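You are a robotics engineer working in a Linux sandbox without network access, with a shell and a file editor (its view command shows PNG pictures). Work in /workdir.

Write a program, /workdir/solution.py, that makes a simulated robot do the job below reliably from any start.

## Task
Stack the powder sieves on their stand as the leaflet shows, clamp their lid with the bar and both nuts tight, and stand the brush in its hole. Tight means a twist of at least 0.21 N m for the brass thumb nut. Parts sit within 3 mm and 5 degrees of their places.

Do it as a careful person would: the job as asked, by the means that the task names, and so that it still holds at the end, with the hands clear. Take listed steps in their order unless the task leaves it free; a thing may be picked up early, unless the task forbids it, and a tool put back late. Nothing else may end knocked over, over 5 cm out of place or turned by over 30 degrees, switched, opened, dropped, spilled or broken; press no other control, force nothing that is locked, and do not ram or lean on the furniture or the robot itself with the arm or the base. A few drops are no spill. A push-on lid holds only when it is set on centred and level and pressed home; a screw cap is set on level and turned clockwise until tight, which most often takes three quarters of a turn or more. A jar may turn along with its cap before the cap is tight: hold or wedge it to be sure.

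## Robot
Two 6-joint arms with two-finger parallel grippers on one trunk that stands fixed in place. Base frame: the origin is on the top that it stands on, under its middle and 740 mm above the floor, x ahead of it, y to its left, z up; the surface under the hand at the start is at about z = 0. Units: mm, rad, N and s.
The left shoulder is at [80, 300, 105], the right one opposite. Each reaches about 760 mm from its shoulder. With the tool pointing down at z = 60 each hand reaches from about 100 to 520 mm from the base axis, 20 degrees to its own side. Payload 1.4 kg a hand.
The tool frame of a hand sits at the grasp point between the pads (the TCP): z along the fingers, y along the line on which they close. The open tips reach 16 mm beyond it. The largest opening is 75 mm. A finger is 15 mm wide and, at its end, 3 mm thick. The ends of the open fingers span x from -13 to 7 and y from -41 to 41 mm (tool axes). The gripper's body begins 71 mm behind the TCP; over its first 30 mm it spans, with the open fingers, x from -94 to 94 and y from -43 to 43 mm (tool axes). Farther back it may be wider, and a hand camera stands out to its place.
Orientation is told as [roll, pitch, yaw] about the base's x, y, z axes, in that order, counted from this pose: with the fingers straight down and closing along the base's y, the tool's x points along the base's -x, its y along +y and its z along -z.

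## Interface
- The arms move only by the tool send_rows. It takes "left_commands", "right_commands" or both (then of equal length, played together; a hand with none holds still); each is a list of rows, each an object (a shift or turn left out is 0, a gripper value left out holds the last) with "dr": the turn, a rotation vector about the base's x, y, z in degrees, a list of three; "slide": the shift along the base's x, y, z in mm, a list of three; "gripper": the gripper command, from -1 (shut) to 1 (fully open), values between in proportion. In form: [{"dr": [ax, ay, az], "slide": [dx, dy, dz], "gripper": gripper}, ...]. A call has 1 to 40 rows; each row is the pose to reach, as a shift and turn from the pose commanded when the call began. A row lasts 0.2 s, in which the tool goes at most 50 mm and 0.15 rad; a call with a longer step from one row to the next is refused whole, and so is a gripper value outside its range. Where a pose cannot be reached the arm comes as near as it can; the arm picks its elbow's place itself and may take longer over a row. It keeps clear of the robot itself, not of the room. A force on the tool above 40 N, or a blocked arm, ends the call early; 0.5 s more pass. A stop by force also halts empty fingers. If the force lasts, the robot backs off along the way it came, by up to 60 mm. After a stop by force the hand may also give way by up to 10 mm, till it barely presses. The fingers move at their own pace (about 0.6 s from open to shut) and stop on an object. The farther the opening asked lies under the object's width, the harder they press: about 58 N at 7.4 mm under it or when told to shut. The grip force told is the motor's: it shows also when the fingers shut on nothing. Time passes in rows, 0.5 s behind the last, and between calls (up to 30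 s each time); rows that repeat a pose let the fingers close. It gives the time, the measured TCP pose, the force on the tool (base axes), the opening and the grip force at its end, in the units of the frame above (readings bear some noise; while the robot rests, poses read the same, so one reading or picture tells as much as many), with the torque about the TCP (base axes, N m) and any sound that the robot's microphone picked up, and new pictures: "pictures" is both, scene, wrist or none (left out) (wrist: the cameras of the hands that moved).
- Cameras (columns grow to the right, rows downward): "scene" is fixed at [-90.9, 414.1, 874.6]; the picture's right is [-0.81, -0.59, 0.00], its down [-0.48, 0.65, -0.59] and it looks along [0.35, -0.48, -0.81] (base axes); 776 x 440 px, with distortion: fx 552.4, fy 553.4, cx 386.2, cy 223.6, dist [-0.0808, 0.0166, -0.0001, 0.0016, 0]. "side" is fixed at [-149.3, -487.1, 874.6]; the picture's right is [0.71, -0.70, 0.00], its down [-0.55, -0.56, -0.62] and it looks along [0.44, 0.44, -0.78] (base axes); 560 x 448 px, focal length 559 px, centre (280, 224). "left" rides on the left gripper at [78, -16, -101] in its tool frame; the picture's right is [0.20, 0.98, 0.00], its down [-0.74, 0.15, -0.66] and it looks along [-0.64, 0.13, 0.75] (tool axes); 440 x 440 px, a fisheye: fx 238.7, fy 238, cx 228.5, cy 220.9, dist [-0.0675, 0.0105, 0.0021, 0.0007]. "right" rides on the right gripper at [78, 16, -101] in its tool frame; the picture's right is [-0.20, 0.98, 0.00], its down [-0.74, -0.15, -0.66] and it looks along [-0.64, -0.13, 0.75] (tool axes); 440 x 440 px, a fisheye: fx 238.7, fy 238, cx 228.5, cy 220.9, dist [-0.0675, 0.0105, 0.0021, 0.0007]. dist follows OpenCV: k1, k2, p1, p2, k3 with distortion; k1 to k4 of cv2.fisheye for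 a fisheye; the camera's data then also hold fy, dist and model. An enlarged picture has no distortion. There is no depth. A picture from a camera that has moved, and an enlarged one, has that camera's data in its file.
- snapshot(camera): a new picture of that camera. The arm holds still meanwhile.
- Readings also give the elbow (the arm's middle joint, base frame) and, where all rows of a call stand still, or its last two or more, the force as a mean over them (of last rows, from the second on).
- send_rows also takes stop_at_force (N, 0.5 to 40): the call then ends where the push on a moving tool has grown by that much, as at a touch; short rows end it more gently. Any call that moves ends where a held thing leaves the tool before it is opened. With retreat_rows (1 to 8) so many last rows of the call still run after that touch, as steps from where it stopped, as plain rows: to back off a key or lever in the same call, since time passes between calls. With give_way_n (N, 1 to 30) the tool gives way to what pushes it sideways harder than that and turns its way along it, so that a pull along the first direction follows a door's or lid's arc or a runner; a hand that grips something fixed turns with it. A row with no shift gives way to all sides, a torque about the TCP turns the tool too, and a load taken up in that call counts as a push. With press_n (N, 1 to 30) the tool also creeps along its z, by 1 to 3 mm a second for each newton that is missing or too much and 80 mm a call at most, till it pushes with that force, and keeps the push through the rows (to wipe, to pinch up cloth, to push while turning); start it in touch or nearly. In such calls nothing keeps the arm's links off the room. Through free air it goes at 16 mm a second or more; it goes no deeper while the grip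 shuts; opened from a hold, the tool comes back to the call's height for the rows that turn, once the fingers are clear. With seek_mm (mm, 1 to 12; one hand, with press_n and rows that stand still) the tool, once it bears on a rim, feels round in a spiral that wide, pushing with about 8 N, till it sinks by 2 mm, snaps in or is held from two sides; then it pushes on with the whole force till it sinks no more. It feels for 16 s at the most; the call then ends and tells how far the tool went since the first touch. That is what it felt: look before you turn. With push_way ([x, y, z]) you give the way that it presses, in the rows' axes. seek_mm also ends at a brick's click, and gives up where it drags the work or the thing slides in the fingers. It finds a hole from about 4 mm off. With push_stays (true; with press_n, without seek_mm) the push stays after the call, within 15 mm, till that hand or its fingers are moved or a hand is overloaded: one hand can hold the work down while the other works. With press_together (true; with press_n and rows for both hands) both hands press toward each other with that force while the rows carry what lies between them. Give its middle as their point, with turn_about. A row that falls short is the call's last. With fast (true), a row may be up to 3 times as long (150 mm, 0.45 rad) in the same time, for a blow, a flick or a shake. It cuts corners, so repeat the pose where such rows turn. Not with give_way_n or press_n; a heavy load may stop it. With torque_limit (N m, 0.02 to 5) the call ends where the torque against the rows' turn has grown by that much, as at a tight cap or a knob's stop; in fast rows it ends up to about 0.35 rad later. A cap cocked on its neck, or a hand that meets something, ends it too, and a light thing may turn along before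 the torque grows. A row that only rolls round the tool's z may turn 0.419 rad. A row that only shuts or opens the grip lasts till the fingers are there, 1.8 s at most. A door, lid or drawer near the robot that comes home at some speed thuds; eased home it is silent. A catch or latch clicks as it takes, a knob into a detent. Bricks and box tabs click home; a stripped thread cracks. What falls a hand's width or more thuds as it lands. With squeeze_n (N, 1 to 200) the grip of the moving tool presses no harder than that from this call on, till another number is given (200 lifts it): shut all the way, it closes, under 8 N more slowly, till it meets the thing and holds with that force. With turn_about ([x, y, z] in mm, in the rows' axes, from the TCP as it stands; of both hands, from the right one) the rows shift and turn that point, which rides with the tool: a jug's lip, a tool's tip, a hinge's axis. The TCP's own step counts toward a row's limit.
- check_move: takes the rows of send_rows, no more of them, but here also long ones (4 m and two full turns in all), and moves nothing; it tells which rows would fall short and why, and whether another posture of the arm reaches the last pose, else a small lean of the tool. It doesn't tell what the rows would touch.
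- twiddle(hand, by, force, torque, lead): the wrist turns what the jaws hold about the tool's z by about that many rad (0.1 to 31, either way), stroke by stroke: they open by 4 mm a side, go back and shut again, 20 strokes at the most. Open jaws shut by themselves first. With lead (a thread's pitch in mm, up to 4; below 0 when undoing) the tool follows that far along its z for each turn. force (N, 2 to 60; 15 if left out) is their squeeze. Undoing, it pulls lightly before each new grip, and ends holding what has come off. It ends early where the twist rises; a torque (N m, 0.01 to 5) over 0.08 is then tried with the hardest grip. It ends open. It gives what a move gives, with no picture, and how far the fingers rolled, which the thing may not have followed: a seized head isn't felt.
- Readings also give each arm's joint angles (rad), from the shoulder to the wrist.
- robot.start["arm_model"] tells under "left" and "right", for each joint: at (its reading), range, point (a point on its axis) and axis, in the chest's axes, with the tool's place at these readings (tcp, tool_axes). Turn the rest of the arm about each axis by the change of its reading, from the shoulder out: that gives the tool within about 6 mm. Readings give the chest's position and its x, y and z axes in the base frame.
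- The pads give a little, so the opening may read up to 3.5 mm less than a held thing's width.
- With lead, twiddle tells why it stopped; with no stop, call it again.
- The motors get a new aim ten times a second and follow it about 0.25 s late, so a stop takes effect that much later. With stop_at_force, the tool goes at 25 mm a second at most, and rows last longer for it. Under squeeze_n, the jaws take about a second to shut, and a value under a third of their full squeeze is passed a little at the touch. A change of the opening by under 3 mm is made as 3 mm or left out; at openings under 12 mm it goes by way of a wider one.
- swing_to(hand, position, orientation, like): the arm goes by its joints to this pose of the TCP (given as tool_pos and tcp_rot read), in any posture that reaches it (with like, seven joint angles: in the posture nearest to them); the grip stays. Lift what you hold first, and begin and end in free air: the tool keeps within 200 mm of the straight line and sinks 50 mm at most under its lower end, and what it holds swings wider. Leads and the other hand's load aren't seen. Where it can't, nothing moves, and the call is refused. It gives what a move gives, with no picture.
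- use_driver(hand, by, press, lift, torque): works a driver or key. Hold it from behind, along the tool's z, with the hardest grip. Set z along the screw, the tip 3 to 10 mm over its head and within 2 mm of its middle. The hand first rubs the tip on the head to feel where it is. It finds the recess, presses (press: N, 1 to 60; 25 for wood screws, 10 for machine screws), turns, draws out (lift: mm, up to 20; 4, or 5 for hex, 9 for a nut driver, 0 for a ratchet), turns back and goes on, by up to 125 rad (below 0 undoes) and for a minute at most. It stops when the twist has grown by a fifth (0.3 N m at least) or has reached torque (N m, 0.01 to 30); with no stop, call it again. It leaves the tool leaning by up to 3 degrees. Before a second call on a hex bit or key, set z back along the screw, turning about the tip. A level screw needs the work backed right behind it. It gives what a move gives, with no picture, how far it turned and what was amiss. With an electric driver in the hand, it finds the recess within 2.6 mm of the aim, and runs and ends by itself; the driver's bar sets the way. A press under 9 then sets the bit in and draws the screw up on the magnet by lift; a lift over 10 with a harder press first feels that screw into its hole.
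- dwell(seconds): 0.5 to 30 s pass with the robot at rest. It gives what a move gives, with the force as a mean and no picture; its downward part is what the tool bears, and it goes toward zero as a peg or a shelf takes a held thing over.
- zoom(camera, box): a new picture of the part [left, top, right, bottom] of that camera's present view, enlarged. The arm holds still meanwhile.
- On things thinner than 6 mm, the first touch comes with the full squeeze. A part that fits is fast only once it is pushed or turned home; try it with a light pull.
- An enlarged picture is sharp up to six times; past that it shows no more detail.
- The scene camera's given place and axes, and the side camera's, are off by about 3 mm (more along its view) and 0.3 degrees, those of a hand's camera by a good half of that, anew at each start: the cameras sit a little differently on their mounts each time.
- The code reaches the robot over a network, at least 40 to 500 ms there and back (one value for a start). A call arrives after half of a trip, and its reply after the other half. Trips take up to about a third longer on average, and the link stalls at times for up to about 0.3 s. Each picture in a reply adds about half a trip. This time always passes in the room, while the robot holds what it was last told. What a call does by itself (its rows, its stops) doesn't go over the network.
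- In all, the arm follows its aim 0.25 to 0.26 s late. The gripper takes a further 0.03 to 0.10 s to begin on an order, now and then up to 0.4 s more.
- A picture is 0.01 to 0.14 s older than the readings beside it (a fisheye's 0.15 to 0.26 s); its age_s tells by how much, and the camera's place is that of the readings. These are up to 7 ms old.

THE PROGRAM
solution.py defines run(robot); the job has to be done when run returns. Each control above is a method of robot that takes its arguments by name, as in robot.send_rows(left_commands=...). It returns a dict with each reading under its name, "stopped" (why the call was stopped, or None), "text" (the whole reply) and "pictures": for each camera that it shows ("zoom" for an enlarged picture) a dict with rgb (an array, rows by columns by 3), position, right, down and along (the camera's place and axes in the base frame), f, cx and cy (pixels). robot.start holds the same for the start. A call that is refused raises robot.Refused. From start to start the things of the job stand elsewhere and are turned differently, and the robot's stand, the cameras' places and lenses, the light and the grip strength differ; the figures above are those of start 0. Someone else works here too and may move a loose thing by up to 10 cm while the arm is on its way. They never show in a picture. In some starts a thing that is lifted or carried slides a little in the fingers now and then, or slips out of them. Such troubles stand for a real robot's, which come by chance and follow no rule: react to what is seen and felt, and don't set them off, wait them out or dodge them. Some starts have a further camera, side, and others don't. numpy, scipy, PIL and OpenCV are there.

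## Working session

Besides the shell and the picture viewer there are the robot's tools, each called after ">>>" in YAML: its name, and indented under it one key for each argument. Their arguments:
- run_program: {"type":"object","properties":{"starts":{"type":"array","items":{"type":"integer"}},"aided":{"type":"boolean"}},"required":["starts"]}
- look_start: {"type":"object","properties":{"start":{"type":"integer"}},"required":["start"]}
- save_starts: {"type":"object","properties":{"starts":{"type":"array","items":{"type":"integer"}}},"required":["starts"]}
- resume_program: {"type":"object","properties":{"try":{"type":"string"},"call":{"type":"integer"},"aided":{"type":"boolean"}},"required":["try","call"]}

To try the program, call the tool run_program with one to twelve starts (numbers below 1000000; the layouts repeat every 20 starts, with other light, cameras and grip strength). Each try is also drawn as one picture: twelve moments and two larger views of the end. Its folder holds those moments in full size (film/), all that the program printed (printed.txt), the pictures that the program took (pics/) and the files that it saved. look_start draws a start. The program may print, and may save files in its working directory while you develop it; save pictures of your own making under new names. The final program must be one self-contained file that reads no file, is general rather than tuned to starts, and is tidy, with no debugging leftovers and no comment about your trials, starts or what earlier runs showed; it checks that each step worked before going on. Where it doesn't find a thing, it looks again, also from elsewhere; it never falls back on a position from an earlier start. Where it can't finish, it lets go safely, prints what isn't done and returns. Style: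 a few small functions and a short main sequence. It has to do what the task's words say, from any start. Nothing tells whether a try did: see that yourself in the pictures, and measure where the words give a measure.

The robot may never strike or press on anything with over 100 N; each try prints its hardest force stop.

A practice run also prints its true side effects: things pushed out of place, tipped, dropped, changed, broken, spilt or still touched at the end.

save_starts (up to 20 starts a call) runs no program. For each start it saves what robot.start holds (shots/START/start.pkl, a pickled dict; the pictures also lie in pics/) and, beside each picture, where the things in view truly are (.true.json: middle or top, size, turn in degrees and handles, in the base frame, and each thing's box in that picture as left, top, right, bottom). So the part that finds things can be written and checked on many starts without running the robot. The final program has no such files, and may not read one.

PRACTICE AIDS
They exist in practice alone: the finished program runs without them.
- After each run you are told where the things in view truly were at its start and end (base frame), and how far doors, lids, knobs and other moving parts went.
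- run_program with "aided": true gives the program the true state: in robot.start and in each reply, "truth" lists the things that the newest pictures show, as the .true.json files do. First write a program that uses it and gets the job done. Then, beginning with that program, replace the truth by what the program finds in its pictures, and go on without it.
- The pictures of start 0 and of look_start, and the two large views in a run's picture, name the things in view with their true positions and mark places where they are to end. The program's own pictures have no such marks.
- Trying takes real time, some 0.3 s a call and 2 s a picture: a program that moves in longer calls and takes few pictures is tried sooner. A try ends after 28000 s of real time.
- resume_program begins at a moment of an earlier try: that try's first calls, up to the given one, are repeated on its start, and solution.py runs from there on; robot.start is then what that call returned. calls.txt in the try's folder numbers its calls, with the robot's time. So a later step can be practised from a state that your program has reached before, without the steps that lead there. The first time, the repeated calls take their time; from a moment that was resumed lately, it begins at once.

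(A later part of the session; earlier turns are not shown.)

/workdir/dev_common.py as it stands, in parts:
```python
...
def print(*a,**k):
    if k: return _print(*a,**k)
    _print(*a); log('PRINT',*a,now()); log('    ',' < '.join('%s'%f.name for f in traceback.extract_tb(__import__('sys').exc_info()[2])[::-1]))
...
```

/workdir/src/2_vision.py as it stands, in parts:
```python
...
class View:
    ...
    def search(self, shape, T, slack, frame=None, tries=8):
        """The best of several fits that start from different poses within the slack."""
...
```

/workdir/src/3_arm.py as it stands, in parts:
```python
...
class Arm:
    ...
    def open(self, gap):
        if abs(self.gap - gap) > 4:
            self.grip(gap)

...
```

```bash
cd /workdir; for k in 5; do awk '/SAVED tightening/{f=1} f' runs/033_start$k/log.txt | cut -c1-230 | head -120; done
```

```text
SAVED tightening_the_nuts [t1014 c855 cpu148 02:28]
   see 259 l nut d [ 0.2 -0.  -0.9 -0.  -0.1  0.2] 0.77 at [  0.1  54.9 214.1] t0 TRUE nut [  0.  55. 215.] t0 y180
   see 260 l nut d [ 0.5 -0.8  0.2 -0.1 -0.1  0.3] 0.74 at [ -0.1  54.  214.3] t0 TRUE nut [  0.  55. 215.] t0 y180
   see 261 r nut d [ 0.7 -2.3  1.   0.1 -0.1 -1.4] 0.77 at [  2.1 -56.2 216. ] t0 TRUE nut [  0. -55. 215.] t0 y119
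   see 262 r nut d [-0.5 -0.1  1.  -0.   0.1 -0. ] 0.76 at [  1.8 -56.6 217. ] t0 TRUE nut [  0. -55. 215.] t0 y119
   see 263 l nut d [-1.3  0.6 -0.6 -0.   0.1  0.7] 0.76 at [ -0.5  55.3 213.8] t0 TRUE nut [  0.  55. 215.] t0 y180
   see 264 r nut d [-0.   1.3 -0.1  0.1 -0.2 -1. ] 0.74 at [  0.9 -55.7 216.9] t0 TRUE nut [  0. -55. 215.] t0 y119
   see 265 l nut d [ -0.8  -0.5   0.1  -0.1  -0.2 -15.6] 0.72 at [ -1.   56.1 213.9] t0 TRUE nut [  0.  55. 215.] t0 y180
   see 266 r nut d [-0.3  1.  -1.   0.1 -0.4 15.8] 0.65 at [ -0.1 -56.  215.9] t0 TRUE nut [  0. -55. 215.] t0 y119
   stroke r [ -3.  -56.5 215.5   1.5] F[ 0.  -3.7 -5.6] M0.06 25.6 | [t1060 c898 cpu150 02:29]
   stroke r [ -2.4 -56.3 215.5   1.3] F[ 1.4 -0.5 -0.1] M0.08 24.9 | [t1074 c905 cpu151 02:29]
   stroke r [ -1.4 -56.1 215.9   1.5] F[ 0.9 -3.2 -3.1] M0.12 25.1 | [t1085 c910 cpu151 02:30]
   stroke r [ -0.5 -57.2 217.3   1.4] F[-0.3 -4.5 -0.7] M0.13 24.9 | [t1096 c914 cpu151 02:30]
   see 267 l nut d [  0.6  -0.1  -0.5  -0.2  -0.1 -15. ] 0.70 at [ -1.1  55.5 213.4] t0 TRUE nut [  0.  55. 215.] t0 y180
   see 268 r nut d [-1.3 -1.  -0.4 -0.1  0.3  9.4] 0.68 at [ -0.4 -56.7 215.3] t0 TRUE nut [  0. -55. 214.] t0 y115
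   see 269 l nut d [ -1.1   0.8   0.7   0.2   0.  -15.1] 0.69 at [ -1.6  56.2 214.5] t0 TRUE nut [  0.  55. 215.] t0 y180
   see 270 r nut d [ 1.3 -2.3  1.3 -0.4 -0.5  9.2] 0.62 at [  2.2 -54.8 215.9] t1 TRUE nut [  0. -55. 214.] t0 y115
   stroke l [ -1.1  55.6 212.6 -89.4] F[-3.2 -2.8 -0.2] M0.09 26.8 | r [ -1.  -56.7 215.5   1.4] F[-0.5 -3.7 -1.5] M0.10 25.1 | [t1109 c923 cpu152 02:30]
   stroke r [ -0.4 -56.  217.2   1.3] F[ 0.6 -4.3  0.4] M0.09 25.1 | [t1120 c928 cpu152 02:31]
   stroke l [ -1.   55.4 213.  -89.8] F[-4.  -3.3 -0.6] M0.08 26.8 | r [  0.2 -56.4 216.9   1.4] F[-0.2 -3.9 -0.8] M0.10 25.1 | [t1133 c934 cpu152 02:31]
   stroke l [ -0.9  55.8 212.5 -89.9] F[-4.1 -3.  -1.2] M0.07 26.8 | r [ -0.1 -56.3 216.5   1.1] F[-0.8 -4.2 -0.1] M0.09 25.1 | [t1144 c938 cpu152 02:31]
   see 271 l nut d [-1.   0.2  0.1 -0.2 -0.  14.8] 0.67 at [ -1.   56.5 212.6] t0 TRUE nut [  0.  55. 214.] t0 y-88
   see 272 r nut d [-0.8  0.2 -0.1 -0.2  0.2  8.4] 0.68 at [ -1.2 -56.5 213.9] t0 TRUE nut [ -1. -55. 213.] t0 y115
   see 273 l nut d [  0.2  -0.7   0.3   0.1   0.  -13. ] 0.69 at [ -1.4  55.4 213.8] t0 TRUE nut [  0.  55. 214.] t0 y-88
   see 274 r nut d [-0.8  1.2 -1.6 -0.  -0.4  7.2] 0.64 at [  1.  -55.6 213.1] t0 TRUE nut [ -1. -55. 213.] t0 y115
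   stroke l [ -1.   56.3 212.1 -89.8] F[-4.2 -3.1  0.1] M0.06 26.8 | r [ -2.4 -56.  213.1   1.5] F[-0.1 -4.1 -1. ] M0.14 25.1 | [t1157 c947 cpu153 02:32]
   stroke l [ -1.   56.6 212.4 -89.8] F[-4.3 -1.8  0.6] M0.08 26.8 | r [ -3.2 -55.4 213.4   0.9] F[ 1.  -3.9  0.4] M0.12 24.9 | [t1167 c951 cpu153 02:32]
   stroke l [ -0.8  56.5 212.1 -89.8] F[-4.1 -3.1 -1.8] M0.03 26.8 | r [ -2.7 -56.3 213.6   1.1] F[-1.5 -4.6 -2.3] M0.11 24.9 | [t1180 c957 cpu153 02:32]
   stroke l [ -0.7  56.8 211.4 -90.1] F[-5.2 -3.6 -0.5] M0.10 26.7 | r [ -2.8 -56.2 212.7   0.9] F[-3.1 -4.4 -1.7] M0.09 24.9 | [t1190 c961 cpu154 02:33]
   see 275 l nut d [ -0.6  -0.    0.4  -0.2  -0.2 -10.9] 0.66 at [ -1.   57.1 211.7] t0 TRUE nut [  0.  56. 213.] t0 y-86
   see 276 r nut d [-0.8  0.4  0.1 -0.2  0.2  8. ] 0.70 at [ -2.  -56.1 212.7] t0 TRUE nut [ -3. -54. 211.] t0 y114
   see 277 l nut d [ -0.    1.3   0.    0.   -0.1 -11.4] 0.71 at [ -1.4  56.7 212.6] t0 TRUE nut [  0.  56. 213.] t0 y-86
   see 278 r nut d [ 1.5  2.3  0.  -0.1 -0.4  8.3] 0.65 at [ -1.3 -54.  211.8] t0 TRUE nut [ -3. -54. 211.] t0 y114
   stroke l [ -1.   57.9 210.8 -89.6] F[-3.9 -4.2 -3.1] M0.06 26.7 | r [ -3.  -55.6 212.6   1.4] F[-0.4 -4.  -1.7] M0.09 25.1 | [t1204 c971 cpu154 02:33]
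   stroke l [ -1.   57.5 210.8 -89.6] F[-2.8 -3.  -0.1] M0.05 26.7 | r [ -3.  -55.1 213.1   0.9] F[-0.6 -4.4  0.4] M0.07 25.1 | [t1214 c975 cpu155 02:33]
   stroke l [ -0.9  57.4 210.2 -89.9] F[-4.3 -4.   0.2] M0.05 26.6 | r [ -4.2 -55.3 211.4   1.6] F[-1.5 -4.1  0.4] M0.13 24.9 | [t1225 c979 cpu155 02:34]
   stroke l [ -1.   57.2 210.3 -89.7] F[-3.1 -1.7 -2.3] M0.08 26.6 | r [ -3.5 -55.2 212.8   1.2] F[-3.7 -2.4 -0.6] M0.08 24.9 | [t1236 c983 cpu155 02:34]
   see 279 l nut d [-0.9 -0.1 -0.4 -0.2 -0.2 -7.1] 0.69 at [ -1.1  57.9 210.1] t0 TRUE nut [  0.  57. 212.] t0 y-82
   see 280 r nut d [-1.5  0.6  0.1 -0.2  0.2  8.7] 0.68 at [ -3.5 -55.5 211.6] t0 TRUE nut [ -4. -53. 210.] t0 y115
   see 281 l nut d [ 0.1  1.9 -0.1  0.2 -0.1 -6.2] 0.70 at [ -1.3  58.6 211.2] t0 TRUE nut [  0.  57. 212.] t0 y-82
   see 282 r nut d [ 0.6  1.3 -0.4 -0.1 -0.4  8.7] 0.68 at [ -2.6 -53.4 210.2] t0 TRUE nut [ -4. -53. 210.] t0 y115
   stroke l [ -1.   59.2 209.1 -89.7] F[-3.  -3.7 -1.7] M0.05 26.6 | r [ -6.1 -54.5 210.5   0.9] F[-1.2 -5.2 -4. ] M0.08 24.9 | [t1251 c994 cpu156 02:34]
   stroke l [ -1.2  58.4 208.9 -89.9] F[-3.7 -1.8 -0.5] M0.12 26.4 | r [ -6.5 -54.1 210.4   1.1] F[-2.4 -5.8 -1.8] M0.05 24.9 | [t1263 c999 cpu156 02:35]
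   stroke l [ -1.2  57.8 208.5 -89.5] F[-2.4 -2.2 -0.9] M0.06 26.2 | r [ -6.6 -53.8 211.5   1.7] F[-3.1 -3.4 -1.7] M0.10 24.9 | [t1273 c1003 cpu156 02:35]
   stroke l [ -1.   59.2 208.7 -89.6] F[-3.7 -1.1  0.4] M0.10 26.1 | r [ -6.8 -54.  210.8   1.1] F[-4.  -4.7 -0.2] M0.07 24.9 | [t1284 c1007 cpu156 02:36]
   see 283 l nut d [-1.2 -0.   0.3 -0.1 -0.1 -1.9] 0.68 at [ -1.1  59.1 209.1] t0 TRUE nut [  0.  58. 211.] t0 y-77
   see 284 r nut d [-2.7  1.9  0.8  0.   0.1  8.7] 0.65 at [ -6.2 -53.6 211.2] t0 TRUE nut [ -7. -52. 209.] t0 y115
   see 285 l nut d [-0.2 -0.   0.1  0.1 -0.  -0.4] 0.70 at [ -1.5  58.6 210.1] t0 TRUE nut [  0.  58. 211.] t0 y-77
   see 286 r nut d [ 2.2  3.3  1.8 -0.4 -0.4  9.1] 0.63 at [ -5.9 -51.2 210.7] t1 TRUE nut [ -7. -52. 209.] t0 y115
  NOTE left ['stopped in row 11 (right hand): the torque grew by the amount asked; cp is now the measured one'] F [2.1 0.1 1.5] gap 25.9 at [ -4.8  63.7 228.6] [t1298 c1018 cpu157 02:36]
   stroke l [ -1.2  57.6 208.5 -58.4] F[2.1 0.1 1.5] M-0.11 25.9 | r [ -6.9 -52.8 212.4  32.7] F[1.5 3.9 5.2] M-0.17 25.1 | [t1298 c1018 cpu157 02:36]
   stroke l [ -1.2  61.1 209.2 -88.5] F[-1.9 -2.7 -0.1] M0.04 26.8 | r [-15.2 -49.2 211.1   4. ] F[-6.4 -3.2  1.5] M0.32 25.9 | [t1312 c1025 cpu157 02:37]
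PRINT tightening the nuts: the grip missed the nut [t1326 c1034 cpu157 02:38]
     stroke < tighten < persist
 view 287 left [ 52.4 144.7 249.5] [t1351 c1049 cpu159 02:39]
   see 288 l stand d [-7.5  1.2  2.9  0.6  0.2 -7.2] 0.71 at [-15.3   5.8  -0.1] t1 TRUE stand [-14.    7.   11.5] t0 y-101
  stand [-15.3   5.8   0.    0.    0.  -11.3] [t1351 c1050 cpu159 02:39]
   see 289 l nut d [ 1.7  3.6 -6.3  0.1  0.1 11.7] 0.76 at [ -0.8  61.4 208.7] t0 TRUE nut [  0.  61. 210.] t0 y137
   see 290 l nut d [-0.2  0.4  0.1 -0.   0.   0.2] 0.77 at [ -0.9  61.9 208.9] t0 TRUE nut [  0.  61. 210.] t0 y137
   see 291 r nut d [  4.9  -4.2  -4.5   0.5  -0.3 -11.5] 0.74 at [-19.7 -47.6 210.5] t1 TRUE nut [-22. -47. 209.] t0 y19
   see 292 r nut d [-0.4  0.3 -0.  -0.2 -0.1 -0.4] 0.74 at [-20.2 -47.5 210.5] t0 TRUE nut [-22. -47. 209.] t0 y19
   see 293 l nut d [ 0.2 -0.2 -0.2  0.   0.1 12.7] 0.72 at [ -0.8  61.7 208.6] t0 TRUE nut [  0.  61. 210.] t0 y137
   see 294 r nut d [ -0.5   0.9   0.4   0.2  -0.3 -11.2] 0.70 at [-21.2 -47.2 210.9] t0 TRUE nut [-22. -47. 209.] t0 y19
   see 295 l nut d [-0.3 -1.4 -0.3 -0.2 -0.1 -3.9] 0.74 at [ -2.2  61.8 208.3] t0 TRUE nut [  0.  61. 210.] t0 y137
   see 296 r nut d [ 0.6 -0.2 -1.2  0.  -0.8  2.6] 0.66 at [-21.  -46.6 209.7] t1 TRUE nut [-22. -47. 209.] t0 y19
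  NOTE right ['stopped in row 3 (right hand): the torque grew by the amount asked; cp is now the measured one'] F [-3.5 -3.2 -4.1] gap 25.1 at [-21.4 -51.7 230.9] [t1408 c1099 cpu162 02:40]
   stroke r [-20.4 -44.6 210.8  85.1] F[-3.5 -3.2 -4.1] M-0.28 25.1 | [t1408 c1099 cpu162 02:40]
   see 297 l nut d [ 0.6  0.3  0.1 -0.2 -0.  -2.8] 0.72 at [ -1.9  61.2 208.4] t0 TRUE nut [  0.  61. 210.] t0 y136
   see 298 r nut d [ 0.3 -0.2  0.3 -0.1 -0.8  8.5] 0.68 at [-20.8 -46.3 210.1] t1 TRUE nut [-22. -47. 209.] t0 y19
   see 299 l nut d [-0.9  0.4  0.9  0.1 -0.  -1.4] 0.69 at [ -1.8  62.  209.5] t0 TRUE nut [  0.  61. 210.] t0 y136
   see 300 r nut d [-0.3  0.3 -0.4 -0.  -0.7  2.6] 0.70 at [-21.1 -46.5 209.6] t1 TRUE nut [-22. -47. 209.] t0 y19
   stroke l [ -1.4  62.4 208.3 -83.6] F[-1.7 -3.  -1.1] M0.07 26.8 | [t1422 c1109 cpu163 02:41]
   stroke r [-28.9 -46.8 210.7   4.7] F[-1.7 -2.4 -1. ] M0.71 26.8 | [t1434 c1117 cpu163 02:42]
PRINT tightening the nuts: the grip missed the nut [t1450 c1126 cpu163 02:43]
     stroke < tighten < persist
 view 301 left [-46.1  40.  296.7] [t1474 c1141 cpu164 02:43]
   see 302 l stand d [-0.3  0.7  0.2  0.  -0.1 -0.2] 0.83 at [-21.3   5.5  -0.6] t0 TRUE stand [-25.    7.   11.5] t0 y-109
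  stand [-21.3   5.5   0.    0.    0.  -19.4] [t1474 c1142 cpu165 02:43]
   see 303 l nut d [ 0.1  2.  -6.6  0.2  0.2 12.2] 0.75 at [ -1.8  58.9 208.4] t0 TRUE nut [ -2.  59. 210.] t0 y47
   see 304 l nut d [-0.2 -0.   0.2 -0.2 -0.1  0.3] 0.76 at [ -2.   58.9 208.6] t0 TRUE nut [ -2.  59. 210.] t0 y47
   see 305 r nut d [ 2.8 -1.7 -4.1  0.3 -0.5  2.8] 0.74 at [-36.4 -45.6 210.9] t1 TRUE nut [-38. -45. 209.] t0 y3
   see 306 r nut d [0.  0.4 0.1 0.1 0.1 0.3] 0.71 at [-36.7 -45.3 211. ] t1 TRUE nut [-38. -45. 209.] t0 y3
   see 307 l nut d [-0.4  0.  -0.1  0.   0.1 12.6] 0.72 at [ -2.3  59.3 208.5] t0 TRUE nut [ -2.  59. 210.] t0 y47
   see 308 r nut d [ 0.1 -0.7  0.5  0.4 -0.5  2.7] 0.70 at [-36.2 -45.7 211.4] t1 TRUE nut [-38. -45. 209.] t0 y3
   see 309 l nut d [-0.1 -1.4 -0.8 -0.2 -0.1 -3.2] 0.71 at [ -3.7  59.2 207.6] t0 TRUE nut [ -2.  59. 210.] t0 y47
   see 310 r nut d [  0.7   0.2  -1.4  -0.1  -0.8 -11.1] 0.71 at [-36.4 -45.  210. ] t1 TRUE nut [-38. -45. 209.] t0 y3
   stroke r [-46.2 -44.1 209.2   4.6] F[-1.5 -6.2 -3. ] M0.81 26.6 | [t1527 c1185 cpu167 02:45]
PRINT tightening the nuts: the grip missed the nut [t1542 c1194 cpu167 02:46]
     stroke < tighten < persist
 view 311 left [-111.4   56.8  292.9] [t1566 c1209 cpu168 02:46]
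   see 312 l stand d [-1.   0.5  1.7  0.1 -0.2 -0.2] 0.85 at [-30.2   6.8  -3.4] t1 TRUE stand [-35.    8.   11.5] t0 y-116
  stand [-30.2   6.8   0.    0.    0.  -26.5] [t1566 c1210 cpu169 02:46]
   see 313 l nut d [  1.    1.1  -6.1  -0.1   0.  -13.8] 0.79 at [ -4.1  56.1 208.9] t0 TRUE nut [ -4.  56. 210.] t0 y45
   see 314 l nut d [-0.1  0.5 -0.   0.  -0.  -1.4] 0.77 at [ -3.7  56.4 208.9] t0 TRUE nut [ -4.  56. 210.] t0 y45
   see 315 r nut d [ 2.3 -2.5 -4.1  0.3 -0.2 -6.8] 0.75 at [-51.4 -42.4 210.9] t0 TRUE nut [-53. -43. 209.] t0 y-4
   see 316 r nut d [-0.6  0.2  0.5 -0.2 -0.  -0.6] 0.75 at [-52.  -42.6 211.4] t0 TRUE nut [-53. -43. 209.] t0 y-4
   see 317 l nut d [-0.5 -0.9 -0.3  0.   0.1 13. ] 0.75 at [ -4.7  56.1 208.6] t0 TRUE nut [ -4.  56. 210.] t0 y45
   see 318 r nut d [ 0.6 -0.2 -0.5  0.2 -0.1 -7.4] 0.75 at [-51.5 -42.3 210.9] t0 TRUE nut [-53. -43. 209.] t0 y-4
   see 319 l nut d [-0.5 -1.2 -0.5 -0.2 -0.2 -0.4] 0.72 at [ -5.9  56.5 208.1] t0 TRUE nut [ -4.  56. 210.] t0 y45
   see 320 r nut d [ 0.3 -0.3 -1.6  0.  -0.5  9.8] 0.68 at [-51.2 -42.  209.3] t1 TRUE nut [-53. -43. 209.] t0 y-4
   stroke r [-54.3 -42.8 209.    6.4] F[ 1.5 -5.7 -7.7] M0.08 26.7 | [t1625 c1259 cpu171 02:47]
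   stroke l [ -5.5  56.8 207.3 -89.5] F[-3.6 -4.4 -1.1] M0.05 26.8 | r [-54.  -42.6 210.3   6.4] F[ 0.8 -5.7 -5.3] M0.08 26.8 | [t1636 c1263 cpu171 02:48]
   stroke l [ -4.5  58.6 207.3 -89.1] F[-3.1 -1.6  0. ] M0.04 26.8 | r [-57.3 -38.4 208.6   8. ] F[-0.2 -2.3 -6.8] M0.12 26.7 | [t1649 c1269 cpu171 02:48]
  NOTE right ['stops so far: 1, the hardest at 40 N', 'stopped in row 17 (right hand): the force on the tool passed its limit at 40 N (the readings are from after the stop); cp is now the measured one'] F [-0.8  3.4  3.4] gap 0.0 
   stroke r [-73.6 -51.1 206.1  24.2] F[-0.8  3.4  3.4] M-0.04 0.0 | [t1660 c1273 cpu171 02:49]
PRINT tightening the nuts: stopped in row 17 (right hand): the force on the tool passed its limit at 40 N (the readings are from after the stop); the commanded pose is now the measured one [t1660 c1273 cpu171 02:49]
     command < command < stroke < tighten < persist
  NOTE left ['stops so far: 1, the hardest at 40 N'] F [ 1.8 -0.7  2. ] gap 45.8 at [ -4.6  62.9 228.5] [t1661 c1274 cpu171 02:49]
  NOTE left ['stops so far: 1, the hardest at 40 N'] F [-0.6  1.4 -4.3] gap 45.8 at [ -8.2  60.4 265.3] [t1664 c1275 cpu171 02:49]
  NOTE right ['stops so far: 1, the hardest at 40 N'] F [-0.9  0.4 -1.2] gap 45.8 at [-78.6 -49.9 227.3] [t1665 c1276 cpu171 02:49]
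  NOTE right ['stops so far: 1, the hardest at 40 N'] F [-2.1 -3.4 -3.9] gap 45.8 at [-51.3 -44.1 270.3] [t1667 c1277 cpu171 02:49]
  NOTE left ['stops so far: 1, the hardest at 40 N'] F [-0.9 -0.5 -1.1] gap 45.8 at [ -1.4 302.5 281.4] [t1670 c1280 cpu172 02:49]
  NOTE right ['stops so far: 1, the hardest at 40 N'] F [ 0.9 -0.3 -2.4] gap 45.8 at [  12.6 -454.2  281.9] [t1676 c1283 cpu172 02:49]
  NOTE left ['stops so far: 1, the hardest at 40 N'] F [ 1.1 -1.8  0. ] gap 74.8 at [ -1.6 302.3 281.2] [t1678 c1284 cpu172 02:49]
  NOTE left ['stops so far: 1, the hardest at 40 N'] F [0.4 0.6 3.1] gap 74.8 at [-103.4    0.8  220.8] [t1682 c1287 cpu172 02:49]
 view 321 left [-103.4    0.8  220.8] [t1682 c1288 cpu172 02:49]
   see 322 l stand d [-2.5  1.1 -0.3  0.2  0.2 -0.4] 0.85 at [-30.1   6.9   0. ] t0 TRUE stand [-35.    9.   11.5] t0 y-117
  stand [-30.2   6.8   0.    0.    0.  -26.5] [t1682 c1289 cpu173 02:49]
  NOTE left ['stops so far: 1, the hardest at 40 N'] F [ 1.2  0.1 -0.2] gap 45.8 at [-103.1    0.2  219.6] [t1684 c1290 cpu173 02:49]
  NOTE left ['stops so far: 1, the hardest at 40 N'] F [-1.  -0.2  0.9] gap 45.8 at [-11.   62.5 269.1] [t1688 c1293 cpu173 02:49]
```

```bash
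cd /workdir; cat src/6_handling.py; cat src/1_geometry.py | sed -n 100,224p
```

```text
# ---------------------------------------------------------------- taking and placing

Plan = namedtuple('Plan', 'arm grip lean start goal')
Approach = namedtuple('Approach', 'ease end way')
FROM_ABOVE = from_above(95, 70, 45, 22)


def grasp(grip, lean):
    """The tool's pose in the frame of a part that it holds."""
    return hand_pose(grip.spot, 0, lean) @ pose(-np.array(grip.point))


def along(T, way):
    """The poses that lie by these offsets beside T and up its own axis."""
    return np.array([pose((x, y, 0)) @ T @ lift(z) for x, y, z in way])


def in_place(route, T):
    x, y, z = (T - route.goal)[:3, 3]
    return np.hypot(x, y) < 4.5 and -8 < z < 3 and tilt(T) < route.askew


def approaches(room, arm, hand, T, way, yaws, gap, skip=()):
    """The three turns of T that the hand gets to most easily, each with as much of the way as it needs."""
    turns = [T @ turn(Z, yaw) for yaw in yaws]
    poses = np.array([along(turned, [*way, (0, 0, 4)]) for turned in turns]) @ hand
    eases = room.ease(arm, poses, gap, skip=skip, others=arm.other.joints(arm.other.home())[0])[:, :-2]
    firsts = (np.minimum(eases, 16) + 0.3 * np.arange(len(way) - 1)).argmax(1)
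    options = [Approach(ease[first], turned, way[first:]) for ease, turned, first in zip(eases, turns, firsts)]
    return sorted((option for option in options if option.ease > 7), key=lambda option: -option.ease)[:3]


def plan(room, name, T, onward):
    """An arm and grasp that suit the part at T, and if it is to go onward, its route too."""
    options, route = [], room.route(name)
    way = route.way if norm((T - route.goal)[:2, 3]) < 25 else FROM_ABOVE
    for arm, grip in product(room.arms, PARTS[name].grips[:1 if onward else None]):
        for lean in grip.leans:
            hand, gap = grasp(grip, lean), max(grip.free, grip.gaps[0] + 6)
            goals = approaches(room, arm, hand, route.goal, route.way, route.yaws, gap, [name]) if onward else [None]
            for goal in goals[:1]:
                for start in approaches(room, arm, hand, T, way, grip.yaws, gap, [name]):
                    eases = np.array([start.ease / 1.3, (goal or start).ease])
                    options.append((min(*eases, 14) + 0.05 * eases.sum(), Plan(arm, grip, lean, start, goal)))
    for _, option in sorted(options, key=lambda option: -option[0])[:12]:
        poses = along(option.start.end, [*option.start.way, (0, 0, 0)]) @ grasp(option.grip, option.lean)
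        if option.arm.can_reach(*option.arm.joints(poses)[0]):
            return option


def free_spots(room, name):
    """Spots on the board with room for the part, the roomiest and the nearest to the robot's middle first."""
    spots = table_top(room, 35) + BOARD_TOP * Z
    space = np.min([shape.distance(apply(inv(T), spots + 10 * Z)) for shape, T in room.solids()], 0)
    merit = 3 * np.minimum(space, 70) - norm(spots - room.arms[0].base - 280 * X, axis=1)
    fit = (space > max(42, 12 + PARTS[name].shape.points[:, 0].max())) & (BOARD.distance(spots - 99 * Z) < -32)
    return spots[fit][np.argsort(-merit[fit])]


def see(arm, shape, T, slack, frame=None, hidden=()):
    """The pose of a shape that is expected near T, from an enlarged picture."""
    view = arm.look(apply(T, shape.points), 6 + 2 * max(slack)).without(*hidden)
    T, share = view.search(shape, T, slack, frame)
    if share < 0.7 * shape.sure:
        raise Trouble('a part is not where it was expected')
    return T


def see_load(arm):
    """Measure how the held part sits in the fingers."""
    part, T = PARTS[arm.load], arm.tool() @ arm.held
    if not arm.holds():
        raise Trouble('it has left the fingers')
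    arm.held = inv(arm.tool()) @ see(arm, part.shape, T, (3, 1, 3, 0.02, *part.sway[1:]), T @ pose(arm.manner.spot))


def see_stand(room, arm):
    """Correct the arm's idea of where it is by a look at the stand."""
    loads = [apply(a.tool() @ a.held, PARTS[a.load].shape.points) for a in room.arms if a.load]
    seen = see(arm, stand_shape(*room.stack), room.stand, (6, 6, 6, 0.015, 0.015, 0.025), room.stand @ lift(120), loads)
    arm.drift = room.stand @ inv(seen) @ arm.drift


def close_in(room, name, arm, grip, lean, T, way):
    """Bring the open fingers to the part under the camera's eye; gives the part's pose."""
    part, hand, seen = PARTS[name], grasp(grip, lean), T
    arm.open(grip.free)
    room.travel(arm, along(T, way)[0] @ hand)
    arm.manner = grip
    for k, slack in enumerate([8] + [3] * (len(way) - 1), 1):
        arm.advance(along(T, way[:k]) @ hand)
        seen = see(arm, part.shape, seen, (slack, slack, slack, *part.sway))
        T = seen @ moved(difference(inv(seen) @ T, pose()) * (0, 0, 0, 0, 0, grip.yaws is ROUND))
    arm.advance(along(T, way) @ hand, 0.7)
    arm.settle(T @ hand, 1, 8)
    return T


def take(room, name, arm, grip, lean, start):
    close_in(room, name, arm, grip, lean, start.end, start.way)
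    arm.grip(grip.hold)
    if not arm.holds():
        raise Trouble('the grip missed')
    del room.things[name]
    arm.load, arm.held = name, inv(grasp(grip, lean))
    arm.back_out()
    see_load(arm)


def let_go(room, arm):
    room.things[arm.load], arm.load = arm.tool() @ arm.held, None
    arm.grip(arm.manner.free)
    arm.back_out()


def set_down(room, arm):
    """Lay the held part on the board, if possible where an arm can take it on to its goal."""
    name, grip, taken = arm.load, arm.manner, []
    for choosy, spot in product((True, False), free_spots(room, name)[:20]):
        for _, goal, way in approaches(room, arm, inv(arm.held), pose(spot), FROM_ABOVE, ROUND, grip.free, [name])[:1]:
            if all(norm(spot - other) > 80 for other in taken) and (not choosy or plan(room, name, goal, True)):
                with suppress(NoWay):
                    room.travel(arm, arm.carrying(along(goal, way)[0]))
                    see_load(arm)
                    arm.trail = list(arm.carrying(along(goal, way)))
                    arm.glide(arm.carrying(goal @ lift(-6)), 4, stop_at_force=8)
                    if (arm.tool() @ arm.held)[2, 3] < BOARD_TOP + 7:
                        return let_go(room, arm)
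                    taken.append(spot)
                    arm.back_out()
    raise Trouble('there is no place to lay it down')


def watch(room, arm, point, others):
    """Bring the other hand to where its camera sees the point from aside, clear of these tool poses."""
    eye, sight = arm.other, unit((point - (others[-1] @ arm.mount)[:3, 3])[:2])
    picks = CHANCE.uniform((-135, 15, -25, 0.25, -0.3, 190), (45, 55, 25, 0.55, 0.3, 390), (2000, 6))
    poses = np.array([hand_pose(point, yaw * eye.sign, lean) @ turn(X, roll) @ pose(far * unit((x, y, -0.9)) - eye.mount[:3, 3])
                      for yaw, lean, roll, x, y, far in picks])
    rays = (poses @ eye.mount)[:, :3, 3] - point
    merit = abs(unit(rays[:, :2]) @ (sight[1], -sight[0])) * 200 - picks[:, 5] * 0.25 - abs(unit(rays)[:, 2] - 0.45) * 150
    poses, eye.drift = poses[np.argsort(-merit)], pose()
    for some in np.split(poses, 5):
        for T in some[room.ease(eye, some[:, None], eye.gap, floor=40, others=arm.joints(others)[0])[:, 0] > 10][:4]:
            with suppress(NoWay):
                return room.travel(eye, T)
    raise Trouble('the other hand finds no place to look from')


def cross_check(room, arm, keys):
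    """Measure where the held part is over the stand. Each camera is trusted across its line of sight alone."""
    see_load(arm)
    for eye in (arm, arm.other):
        see_stand(room, eye)
    T = arm.tool() @ arm.held
    aside = see(arm.other, PARTS[arm.load].shape, T, (3, 3, 3, 0.02, 0.04, 0.03))
    rows, errors = list(np.diag(np.repeat([0.05, 5], 3))), [0] * 6
    for (eye, seen), key in product(((arm, T), (arm.other, aside)), keys):
        ray = unit(apply(T, key) - (eye.tool() @ eye.mount)[:3, 3])
        level = unit(np.cross(Z, ray))
        for across in (level, 0.3 * np.cross(ray, level)):
            rows.append([*across, *np.cross(T[:3, :3] @ key, across)])
            errors.append(across @ (apply(seen, key) - apply(T, key)))
    shift, spin = np.linalg.lstsq(rows, errors, rcond=None)[0].reshape(2, 3)
    fused = pose(T[:3, 3] + shift, rot(spin) @ T[:3, :3])
    arm.held = inv(arm.tool()) @ fused
    return fused


def line_up(room, arm, goal, route):
    """Bring the held part down to just over its goal, till both cameras agree that it is in line."""
    for height in (route.way[-1][2], *[route.hover] * 4):
        arm.settle(arm.carrying(goal @ lift(height)), 0.6, 6)
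        miss = apply(inv(goal) @ cross_check(room, arm, route.keys), route.keys) - route.keys
        if height == route.hover and norm(miss[:, :2], axis=1).max() < 1.8:
            return
    raise Trouble('it does not line up')


def lower(arm, goal, hover):
    """Lower the held part to its goal, and rub it round where it meets an edge; tells whether it went down.

    It is aimed a little ahead, since a touch pushes the leaning hand back.
    """
    goal = goal @ pose(0.7 * X)
    arm.settle(arm.carrying(goal @ lift(hover)), 0.4, 6)
    for spiral in (np.linspace(0, 1, 24), ()):
        arm.glide(arm.carrying(goal @ lift(-1.5)), 2, stop_at_force=10)
        height = (arm.tool() @ arm.held - goal)[2, 3]
        if height < 3 or not len(spiral):
            return height < 3
        round_about = np.c_[2 * spiral[:, None] * bearings(1080 * spiral), height - 1.5 - 1.5 * spiral]
        arm.follow(arm.joints([arm.carrying(goal @ pose(place)) for place in round_about])[0])


def put(room, arm, goal, way):
    """Set the held part in its place on the stand, with the other hand's camera looking on."""
    name, part, route = arm.load, PARTS[arm.load], room.route(arm.load)
    room.travel(arm, arm.carrying(along(goal, way)[0]))
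    watch(room, arm, goal[:3, 3] + route.hover * Z, arm.carrying(along(goal, [*way, (0, 0, 0)])))
    see_load(arm)
    for eye in room.arms:
        see_stand(room, eye)
        eye.learn()
    for k in range(len(way)):
        arm.advance(arm.carrying(along(goal, way[:k + 1])), 1.5)
    for _ in range(4):
        line_up(room, arm, goal, route)
        if lower(arm, goal, route.hover) and in_place(route, cross_check(room, arm, route.keys)):
            let_go(room, arm)
            room.things[name] = see(arm.other, part.shape, goal, (2, 2, 2, *part.sway))
            return
    raise Trouble('it does not go home')

    def rim(self, z):
        ways = bearings((np.arange(self.sides + 1) + 0.5) * 360 / self.sides)
        corners = self[:2] + np.sign(ways) * (self.a - self.r, self.b - self.r) + self.r * ways
        return np.c_[corners, [z] * len(ways)]

    def flanks(self, eye):
        """The two upright lines that bound it as seen from the eye."""
        if abs(eye[0] - self.x) < self.a + 5 and abs(eye[1] - self.y) < self.b + 5:
            return []
        foot, top = self.rim(self.foot), self.rim(self.top)
        aside = np.angle((foot - eye) @ (1, 1j, 0) / complex(self.x - eye[0], self.y - eye[1]))
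        return [(foot[i], top[i]) for i in (aside.argmin(), aside.argmax())]

    def hides(self, points, eye):
        x, y, a, b, r, foot, top, sides = self
        faces = np.vstack([np.pad(bearings(np.arange(0, 180, 15)), ((0, 0), (0, 1))), Z])
        half = np.r_[abs(faces[:-1]) @ (a - r, b - r, 0) + r * np.cos(np.pi / sides), (top - foot) / 2] - 0.3
        rates = (eye - points) @ faces.T + 1e-9
        middle, spread = ((x, y, (foot + top) / 2) - points) @ faces.T / rates, half / abs(rates)
        return np.maximum((middle - spread).max(1), 0) < np.minimum((middle + spread).min(1), 1)

    def distance(self, points):
        def outside(u, v):
            return np.where((u > 0) & (v > 0), np.hypot(u, v), np.maximum(u, v))

        x, y, z = np.moveaxis(points, -1, 0)
        aside = outside(abs(x - self.x) - self.a + self.r, abs(y - self.y) - self.b + self.r) - self.r
        return outside(aside, np.maximum(self.foot - z, z - self.top))


def drum(r, foot, top, x=0, y=0, sides=64):
    return Prism(x, y, r, r, r, foot, top, sides)


def ring(r, z, x=0, y=0):
    return drum(r, z, z, x, y).rim(z)


class Shape:
    """Prisms and the lines that show on them. Blanks take up room and hide things, but are not looked for.

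    Where the share `sure` of its outline is found in a picture, it is taken to be there.
    """

    def __init__(self, solids, lines=(), blanks=(), step=2.0, sure=0.5):
        self.outlined, self.solids, self.step, self.sure = solids, [*solids, *blanks], step, sure
        rims = [solid.rim(z) for solid in solids for z in (solid.foot, solid.top)]
        self.lines = [path(corners, step) for corners in [*rims, *lines]]
        self.points = np.vstack([points for points, _ in self.lines])

    def edges(self, eye):
        """Points and directions of the edges that show from the eye."""
        flanks = [path(ends, self.step) for solid in self.outlined for ends in solid.flanks(eye)]
        points, ways = map(np.vstack, zip(*self.lines, *flanks))
        seen = ~np.any([solid.hides(points, eye) for solid in self.solids] + [np.zeros(len(points))], 0)
        return points[seen], ways[seen]

    def distance(self, points):
        return np.min([solid.distance(points) for solid in self.solids], 0)


@lru_cache
def stand_shape(*load):
    """The stand with these prisms on it."""
    rods = [drum(3.9, PLATE_TOP, ROD_TOP - 1.1, y=y) for y in RODS]
    lines = [ring(r, z, y=y) for y in RODS for r, z in ((3.9, 201), (2.8, ROD_TOP))]
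    lines += [ring(6.3, PLATE_TOP, *BRUSH_HOLE[:2]), ring(28, PLATE_TOP)]
    lines += [] if load else [ring(28, 39.5), ring(25, 39.5)]
    return Shape([PLATE, *rods], lines, [drum(28, PLATE_TOP, 39.5), *load])


BOARD, PLATE = Prism(70, -15, 160, 315, 0, -999, BOARD_TOP), Prism(0, -15, 45, 95, 5, BOARD_TOP, PLATE_TOP)
SIEVE = Shape([drum(28, 6, 26)], [ring(25, 26)], sure=0.6)
LID = Shape([drum(27.9, 5.8, 8.8), drum(9.9, 9.8, 24.9)], [ring(27, 10)], [drum(23.5, 0, 6), drum(26.8, 6, 10)], sure=0.52)
NUT = Shape([drum(14, 5, 16, sides=12), drum(8.4, 0.3, 5.5)], [ring(4.2, 16)], step=1, sure=0.55)
BAR = Shape([Prism(0, 0, 70, 12, 5, 0.4, 7.9)], [ring(4.9, 7.9, x) for x in RODS] * 3, step=1.5, sure=0.66)
BRUSH = Shape([drum(5.9, 24, 61), drum(6.4, 61, 73)], [ring(6.1, 97)],
              [drum(5.9, 0, 24), drum(6.1, 73, 97), drum(7.6, 83, 93)], step=1.5, sure=0.5)
FINGERS = Shape([], [np.array(ends) * (1, k, 1) for k in (-1, 1) for ends in (
    [(-8.8, 37.5, 12), (-37.3, 37.5, -28)], [(-3, 37.5, 14.8), (5, 37.5, 14.8)],
    [(7, 40.3, 12), (7, 42.25, -4)], [(7, 43.55, -10), (7, 57.6, -45)])], step=1)

# How a part is taken: a spot on it and where that lies in the tool's frame, the openings for letting go and
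# holding, the openings that tell of a hold, and the tool's leans and yaws against the part.
Grip = namedtuple('Grip', 'spot point free hold gaps leans yaws')
ROUND = range(-180, 180, 15)
FROM_WITHIN = Grip((0, 0, 26), (-3, 0, 1.5), 24, 46, (30, 42), (5, 12, 20, 28, 35), ROUND)
BY_WALL = [Grip((0, y, 26), (-4, 0, 6), 28, 0, (1.5, 13), (-30, -15, 0, 20, 40), ROUND) for y in (-26, 26)]
BY_KNOB = Grip((0, 0, 21), (0, 0, 10), 42, 0, (15, 23), (-30, -20, 5, 15, 25, 30, 35, 40, 45), ROUND)
BY_FLATS = Grip((0, 0, 13), (0, 0, 10), 46, 0, (23, 30), (-25, 5, 25, 30, 35, 40), ROUND)
BY_SIDES = Grip((0, 0, 8.5), (0, 0, 10), 46, 0, (19, 27), (20, 35, 40, 45), (0, 180))
BY_HANDLE = Grip((0, 0, 46), (-1, 0, 11), 36, 0, (7, 17), (45, 50, 55), ROUND)

# How a part goes to its goal: the offsets that it passes, the height from which it is lowered, the tool's
# yaws there, the points that have to line up, the prisms that stand for it afterwards, and the tilt that it may show.
Route = namedtuple('Route', 'goal way hover yaws keys prisms askew', defaults=[8])
FRONT, MIDDLE = range(-60, 61, 15), [(0, 0, 0)]


def from_above(*heights):
    return [(0, 0, z) for z in heights]


def onto_stack(level, *prisms):
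    way = [(x, 0, 22) for x in (-135, -110, -85, -60, -30, 0)]
    return Route(lift(SEAT + PITCH * level), way, 9, FRONT, MIDDLE, prisms, askew=4)


# A part: its shape, how far its turns are in doubt, a patch on it (x points to the eye) and that patch's colour
# against the board's, its grips (the first is for the route) and its route.
Part = namedtuple('Part', 'shape sway patch colour grips route')
WALLS = {'pan': (0.37, 0.38, 0.41), 'white': (0.68, 0.69, 0.71), 'blue': (0.05, 0.16, 0.39), 'yellow': (0.6, 0.45, 0.01),
         'green': (0.05, 0.28, 0.12), 'red': (0.38, 0.05, 0.03), 'black': (0.04, 0.04, 0.04)}
SIEVES, NUTS = tuple(WALLS), ('left nut', 'right nut')
PARTS = {name: Part(SIEVE, (0.06, 0.06, 0.01), ring(25, 21)[20:44], WALLS[name], [FROM_WITHIN, *BY_WALL],
                    onto_stack(k, drum(28, 40 + PITCH * k, 60 + PITCH * k))) for k, name in enumerate(SIEVES)}
PARTS['lid'] = Part(LID, (0.06, 0.06, 0.01), ring(6, 25), (0.29, 0.3, 0.33), [BY_KNOB], onto_stack(7, drum(28, 180, 184), drum(10, 184, 200)))
PARTS['bar'] = Part(BAR, (0.01, 0.04, 0.05), ring(8, 8), (0.73, 0.74, 0.77), [BY_SIDES], Route(
    lift(200), from_above(70, 42, 33), 27, (-90, 90), [(x, 0, 0) for x in RODS], [Prism(0, 0, 12, 70, 5, 200, 208)]))
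for nut, y in zip(NUTS, RODS):
    PARTS[nut] = Part(NUT, (0.05, 0.05, 0.15), ring(9, 16), (0.72, 0.55, 0.17), [BY_FLATS], Route(
        pose((0, y, THREAD_TOP)), from_above(60, 40, 18), 11, ROUND, MIDDLE, [drum(14, 210, 231, y=y)]))
PARTS['brush'] = Part(BRUSH, (0.04, 0.04, 0.01), path([(5.9, 0, 30), (5.9, 0, 58)], 2)[0], (0.5, 0.33, 0.19), [BY_HANDLE], Route(
    pose(BRUSH_HOLE), from_above(76, 51, 25), 18, ROUND, from_above(0, 70), [drum(8.5, 18, 115, *BRUSH_HOLE[:2])]))
```

```bash
cd /workdir; ls runs/033_start12 | grep -v '^o[0-9]' ; cat > sl.py <<'E'
import sys,re
def show(path,skip=0):
    on=False; last={}; out=[]
    for l in open(path):
        if 'SAVED tightening' in l: on=True
        if 'DONE tightening' in l: break
        if not on: continue
        m=re.match(r'\s+see \d+ (\w) nut .* at (\[.*?\]) t\d+ TRUE nut (\[.*?\]) t(\d+) y(-?\d+)',l)
        if m:
            p=m.group(3); p=re.sub(r'\.','',re.sub(r'\s+',' ',p))
            s='%s%s y%s'%(m.group(1),p,m.group(5))
            if last.get(m.group(1))!=s: last[m.group(1)]=s; out.append('      T '+s)
        elif 'stroke ' in l and 'F[' in l:
            l=re.sub(r'\s+',' ',l); l=re.sub(r' c\d+ cpu\d+ \d\d:\d\d','',l); l=re.sub(r'F\[.*?\] ','',l); out.append(l.replace(' stroke ',''))
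        elif l.startswith('PRINT'): out.append(l[26:90].strip())
        elif 'NOTE' in l and 'stopped' in l: out.append('  '+re.search(r'stopped.{50}',l).group(0))
    res=[]
    for o in out:
        if o.startswith('      T') and res and res[-1].startswith('      T'): res[-1]+=' '+o[8:]
        else: res.append(o)
    print('\n'.join(res[skip:]))
show(sys.argv[1],int(sys.argv[2]) if len(sys.argv)>2 else 0)
E
for k in 12 17; do echo == $k; python3 sl.py runs/033_start$k/log.txt 14; done
```

```text
calls.txt
film
film.png
log.txt
pics
printed.txt
solution.py
state_bar.pkl
state_black.pkl
state_blue.pkl
state_brush.pkl
state_green.pkl
state_left_nut.pkl
state_lid.pkl
state_pan.pkl
state_red.pkl
state_right_nut.pkl
state_tightening_the_nuts.pkl
state_white.pkl
state_yellow.pkl
== 12
l [ -0.9 56. 209.8 -79.2] M0.11 26.1 | r [ -5.8 -53.9 210.8 6. ] M0.12 25.3 | [t1438] 
      T l[ 0 56 212] y133 r[ -3 -54 212] y165
l [ -0.5 56.5 209.7 -79.1] M0.08 25.9 | r [ -5.1 -53.4 212.4 5.6] M0.07 25.0 | [t1451] 
r [ -5.8 -53.4 211. 6. ] M0.12 25.0 | [t1463] 
r [ -5.1 -53.6 213.1 6. ] M0.09 25.0 | [t1474] 
l [ -0.7 56.5 209.1 -79.3] M0.10 25.9 | r [ -6.5 -53.3 211. 6.3] M0.10 25.0 | [t1487] 
      T l[ 0 57 211] y-49 r[ -4 -53 210] y165
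l [ -0.6 57.5 208.6 -79.3] M0.10 25.8 | r [ -7.3 -53.2 210.9 6.2] M0.08 25.0 | [t1501] 
l [ -0.6 57. 208.8 -79.2] M0.11 25.0 | r [ -5.7 -52.8 211.8 5.8] M0.09 25.0 | [t1512] 
l [ -0.8 57.9 208.1 -79.2] M0.05 25.0 | r [ -5.7 -53. 211.3 5.8] M0.10 25.0 | [t1522] 
l [ -1. 57.4 208. -78.9] M0.10 25.0 | r [ -5.4 -52.8 211.6 5.8] M0.14 25.0 | [t1533] 
      T l[ 0 57 210] y-56 r[ -4 -53 209] y164
l [ -0.8 56.9 207.7 -79. ] M0.08 25.0 | r [ -5.3 -52.8 210. 6.1] M0.08 25.0 | [t1551] 
l [ -1. 57.2 207.4 -78.8] M0.12 25.0 | r [ -7.3 -53.1 208.1 6.4] M0.11 25.0 | [t1563] 
l [ -0.8 57.9 206.8 -79.1] M0.09 25.0 | r [ -6.3 -53.3 209. 6. ] M0.08 25.0 | [t1574] 
l [ -0.9 57. 206.3 -79. ] M0.09 25.0 | r [ -5.7 -53. 209.3 6.3] M0.08 25.0 | [t1584] 
      T l[ 0 57 208] y-56 r[ -4 -53 208] y164
l [ -0.9 57.6 206.3 -79. ] M0.18 25.0 | r [ -6.9 -53.1 208.9 6.5] M0.23 25.0 | [t1600] 
  stopped in row 5 (right hand): the torque grew by the amo
l [ -1.2 57.6 208.6 -8.7] M-0.15 25.1 | r [ -4.4 -52.9 207.8 72.4] M-0.06 25.8 | [t1610] 
      T l[ 0 57 208] y-165 r[ -4 -53 208] y57
l [ -1. 58.2 205.7 -77.2] M0.55 25.0 | [t1624] 
  stopped in row 3 (right hand): the torque grew by the amo
r [ -3.1 -49.6 206.4 79.5] M-0.29 25.1 | [t1630] 
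l [ -1. 59.2 206.5 -76.3] M0.62 26.9 | [t1646] 
      T l[ 0 57 208] y60 r[ -5 -52 208] y57
  stopped in row 3 (right hand): the torque grew by the amo
r [ -4.1 -50. 207.1 78.8] M-0.21 25.0 | [t1654] 
  stopped in row 3 (left hand): the torque grew by the amou
l [ 0.2 58.1 206.5 8. ] M-0.68 26.6 | [t1663] 
  stopped in row 3 (right hand): the torque grew by the amo
r [ -4.8 -50.2 207.4 79. ] M-0.05 25.0 | [t1679] 
  stopped in row 3 (left hand): the torque grew by the amou
l [ -0. 57.8 208.3 10.4] M-0.45 26.9 | [t1693] 
== 17
l [ 0.6 56.2 211.3 -89.1] M0.09 25.6 | r [ -0.6 -55.5 211.9 1.4] M0.13 25.0 | [t1187] 
      T l[ 0 55 212] y109 r[ 0 -55 212] y-20
l [ 0.6 56.7 210.4 -88.9] M0.03 25.2 | r [ -0.3 -55.5 210.1 1.1] M0.12 25.0 | [t1201] 
l [ 0.4 57.5 210. -89. ] M0.11 24.8 | r [ -0.7 -55.6 211. 1.2] M0.10 25.0 | [t1212] 
l [ 0.6 56.8 210.6 -88.7] M0.10 24.8 | r [ -1. -55.5 210.7 0.9] M0.06 25.2 | [t1224] 
l [ -0.2 56.7 210. -88.8] M0.08 24.8 | r [ -0.7 -55.4 210.7 1.2] M0.12 25.2 | [t1236] 
      T l[ 0 55 210] y114 r[ 0 -55 210] y-19
l [ 0.7 56.5 208.9 -88.9] M0.11 25.0 | r [ -0.4 -55.5 210.3 1.1] M0.11 25.2 | [t1248] 
l [ 0.7 56.3 208.9 -89.4] M0.06 24.8 | r [ 0.1 -55.8 210.2 1.3] M0.10 25.0 | [t1259] 
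l [ 0.8 56.5 208.5 -88.9] M0.04 24.8 | r [ -1. -55.4 209.2 1.2] M0.06 25.0 | [t1269] 
l [ 0.6 57. 208.2 -89.1] M0.06 25.0 | r [ 0.3 -55.7 208.9 1.1] M0.12 25.2 | [t1280] 
      T l[ 0 56 209] y114 r[ 0 -54 209] y-19
l [ 0.6 56.4 207.3 -89.1] M0.09 25.0 | r [ -0.4 -55.6 208.8 1.1] M0.09 25.2 | [t1292] 
l [ 0.8 57.1 207.6 -89.1] M0.09 25.0 | r [ 0.2 -56.3 208.3 1.2] M0.12 25.0 | [t1303] 
l [ 0.9 56.5 207.6 -88.9] M0.13 25.0 | r [ -0.5 -55.5 207.9 1.3] M0.12 25.0 | [t1316] 
l [ 0.8 57.2 207.1 -88.9] M0.11 25.0 | r [ -0.7 -55.4 208.2 1.3] M0.12 25.2 | [t1328] 
      T l[ 0 56 208] y115 r[ 0 -54 208] y-19
  stopped in row 8 (right hand): the torque grew by the amo
l [ -0.3 55.6 207.9 -39.5] M-0.28 25.2 | r [ 1.3 -55.4 207.3 49.4] M-0.18 25.2 | [t1341] 
      T l[ 0 56 208] y75 r[ 0 -54 208] y-60
  stopped in row 3 (left hand): the torque grew by the amou
l [ 0.9 55.4 208.7 -2. ] M-0.34 25.6 | [t1349] 
r [ -7.3 -57.6 206.2 4.4] M1.12 26.0 | [t1364] 
  stopped in row 2 (left hand): the torque grew by the amou
l [ -1.5 53.3 207.5 -2. ] M-0.49 25.0 | [t1377] 
      T l[ 0 54 208] y66 r[ -7 -56 207] y-145
a part is not where it was expected [t1378 c1001 cpu153 02:40]
  stopped in row 3 (left hand): the torque grew by the amou
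l [ -1.5 53.3 206.8 -3.3] M-0.70 25.0 | r [ -7.1 -57.4 206.7 90.1] M-0.39 26.4 | [t1452] 
      T l[ -1 54 208] y64 r[ -8 -56 207] y-146
l [ 1.2 59.4 206.2 -85.9] M0.39 26.4 | [t1469] 
  stopped in row 3 (right hand): the torque grew by the amo
r [-10.9 -55.4 206.9 88.1] M-0.46 26.4 | [t1479] 
l [ 1. 52.5 206.8 -87. ] M0.50 26.8 | [t1495] 
      T l[ -1 55 208] y10 r[-13 -54 208] y-148
  stopped in row 17 (right hand): the held thing left the t
r [ -0.2 -48.1 216.3 4.6] M0.08 0.0 | [t1512] 
stopped in row 17 (right hand): the held thing left the tool; t
      T r[-15 -54 208] y-149
  stopped in row 2 (right hand): the torque grew by the amo
l [ -2.6 53.7 207.8 -0.8] M-0.65 26.4 | r [-14.7 -54.8 206.8 87.9] M-0.33 26.0 | [t1588] 
      T l[ -2 54 208] y9 r[-17 -55 208] y-150
  stopped in row 5 (left hand): the torque grew by the amou
l [ 0.5 52.9 207.1 -14.9] M-0.31 25.2 | [t1607] 
  stopped in row 2 (right hand): the torque grew by the amo
r [-15.8 -54.8 206.6 88.9] M-0.28 26.0 | [t1620] 
  stopped in row 7 (left hand): the torque grew by the amou
l [ 1.9 51.8 206.9 -19. ] M-0.29 25.8 | [t1629] 
  stopped in row 3 (right hand): the torque grew by the amo
r [-15.8 -55.9 206.5 87.4] M-0.35 26.0 | [t1643] 
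```

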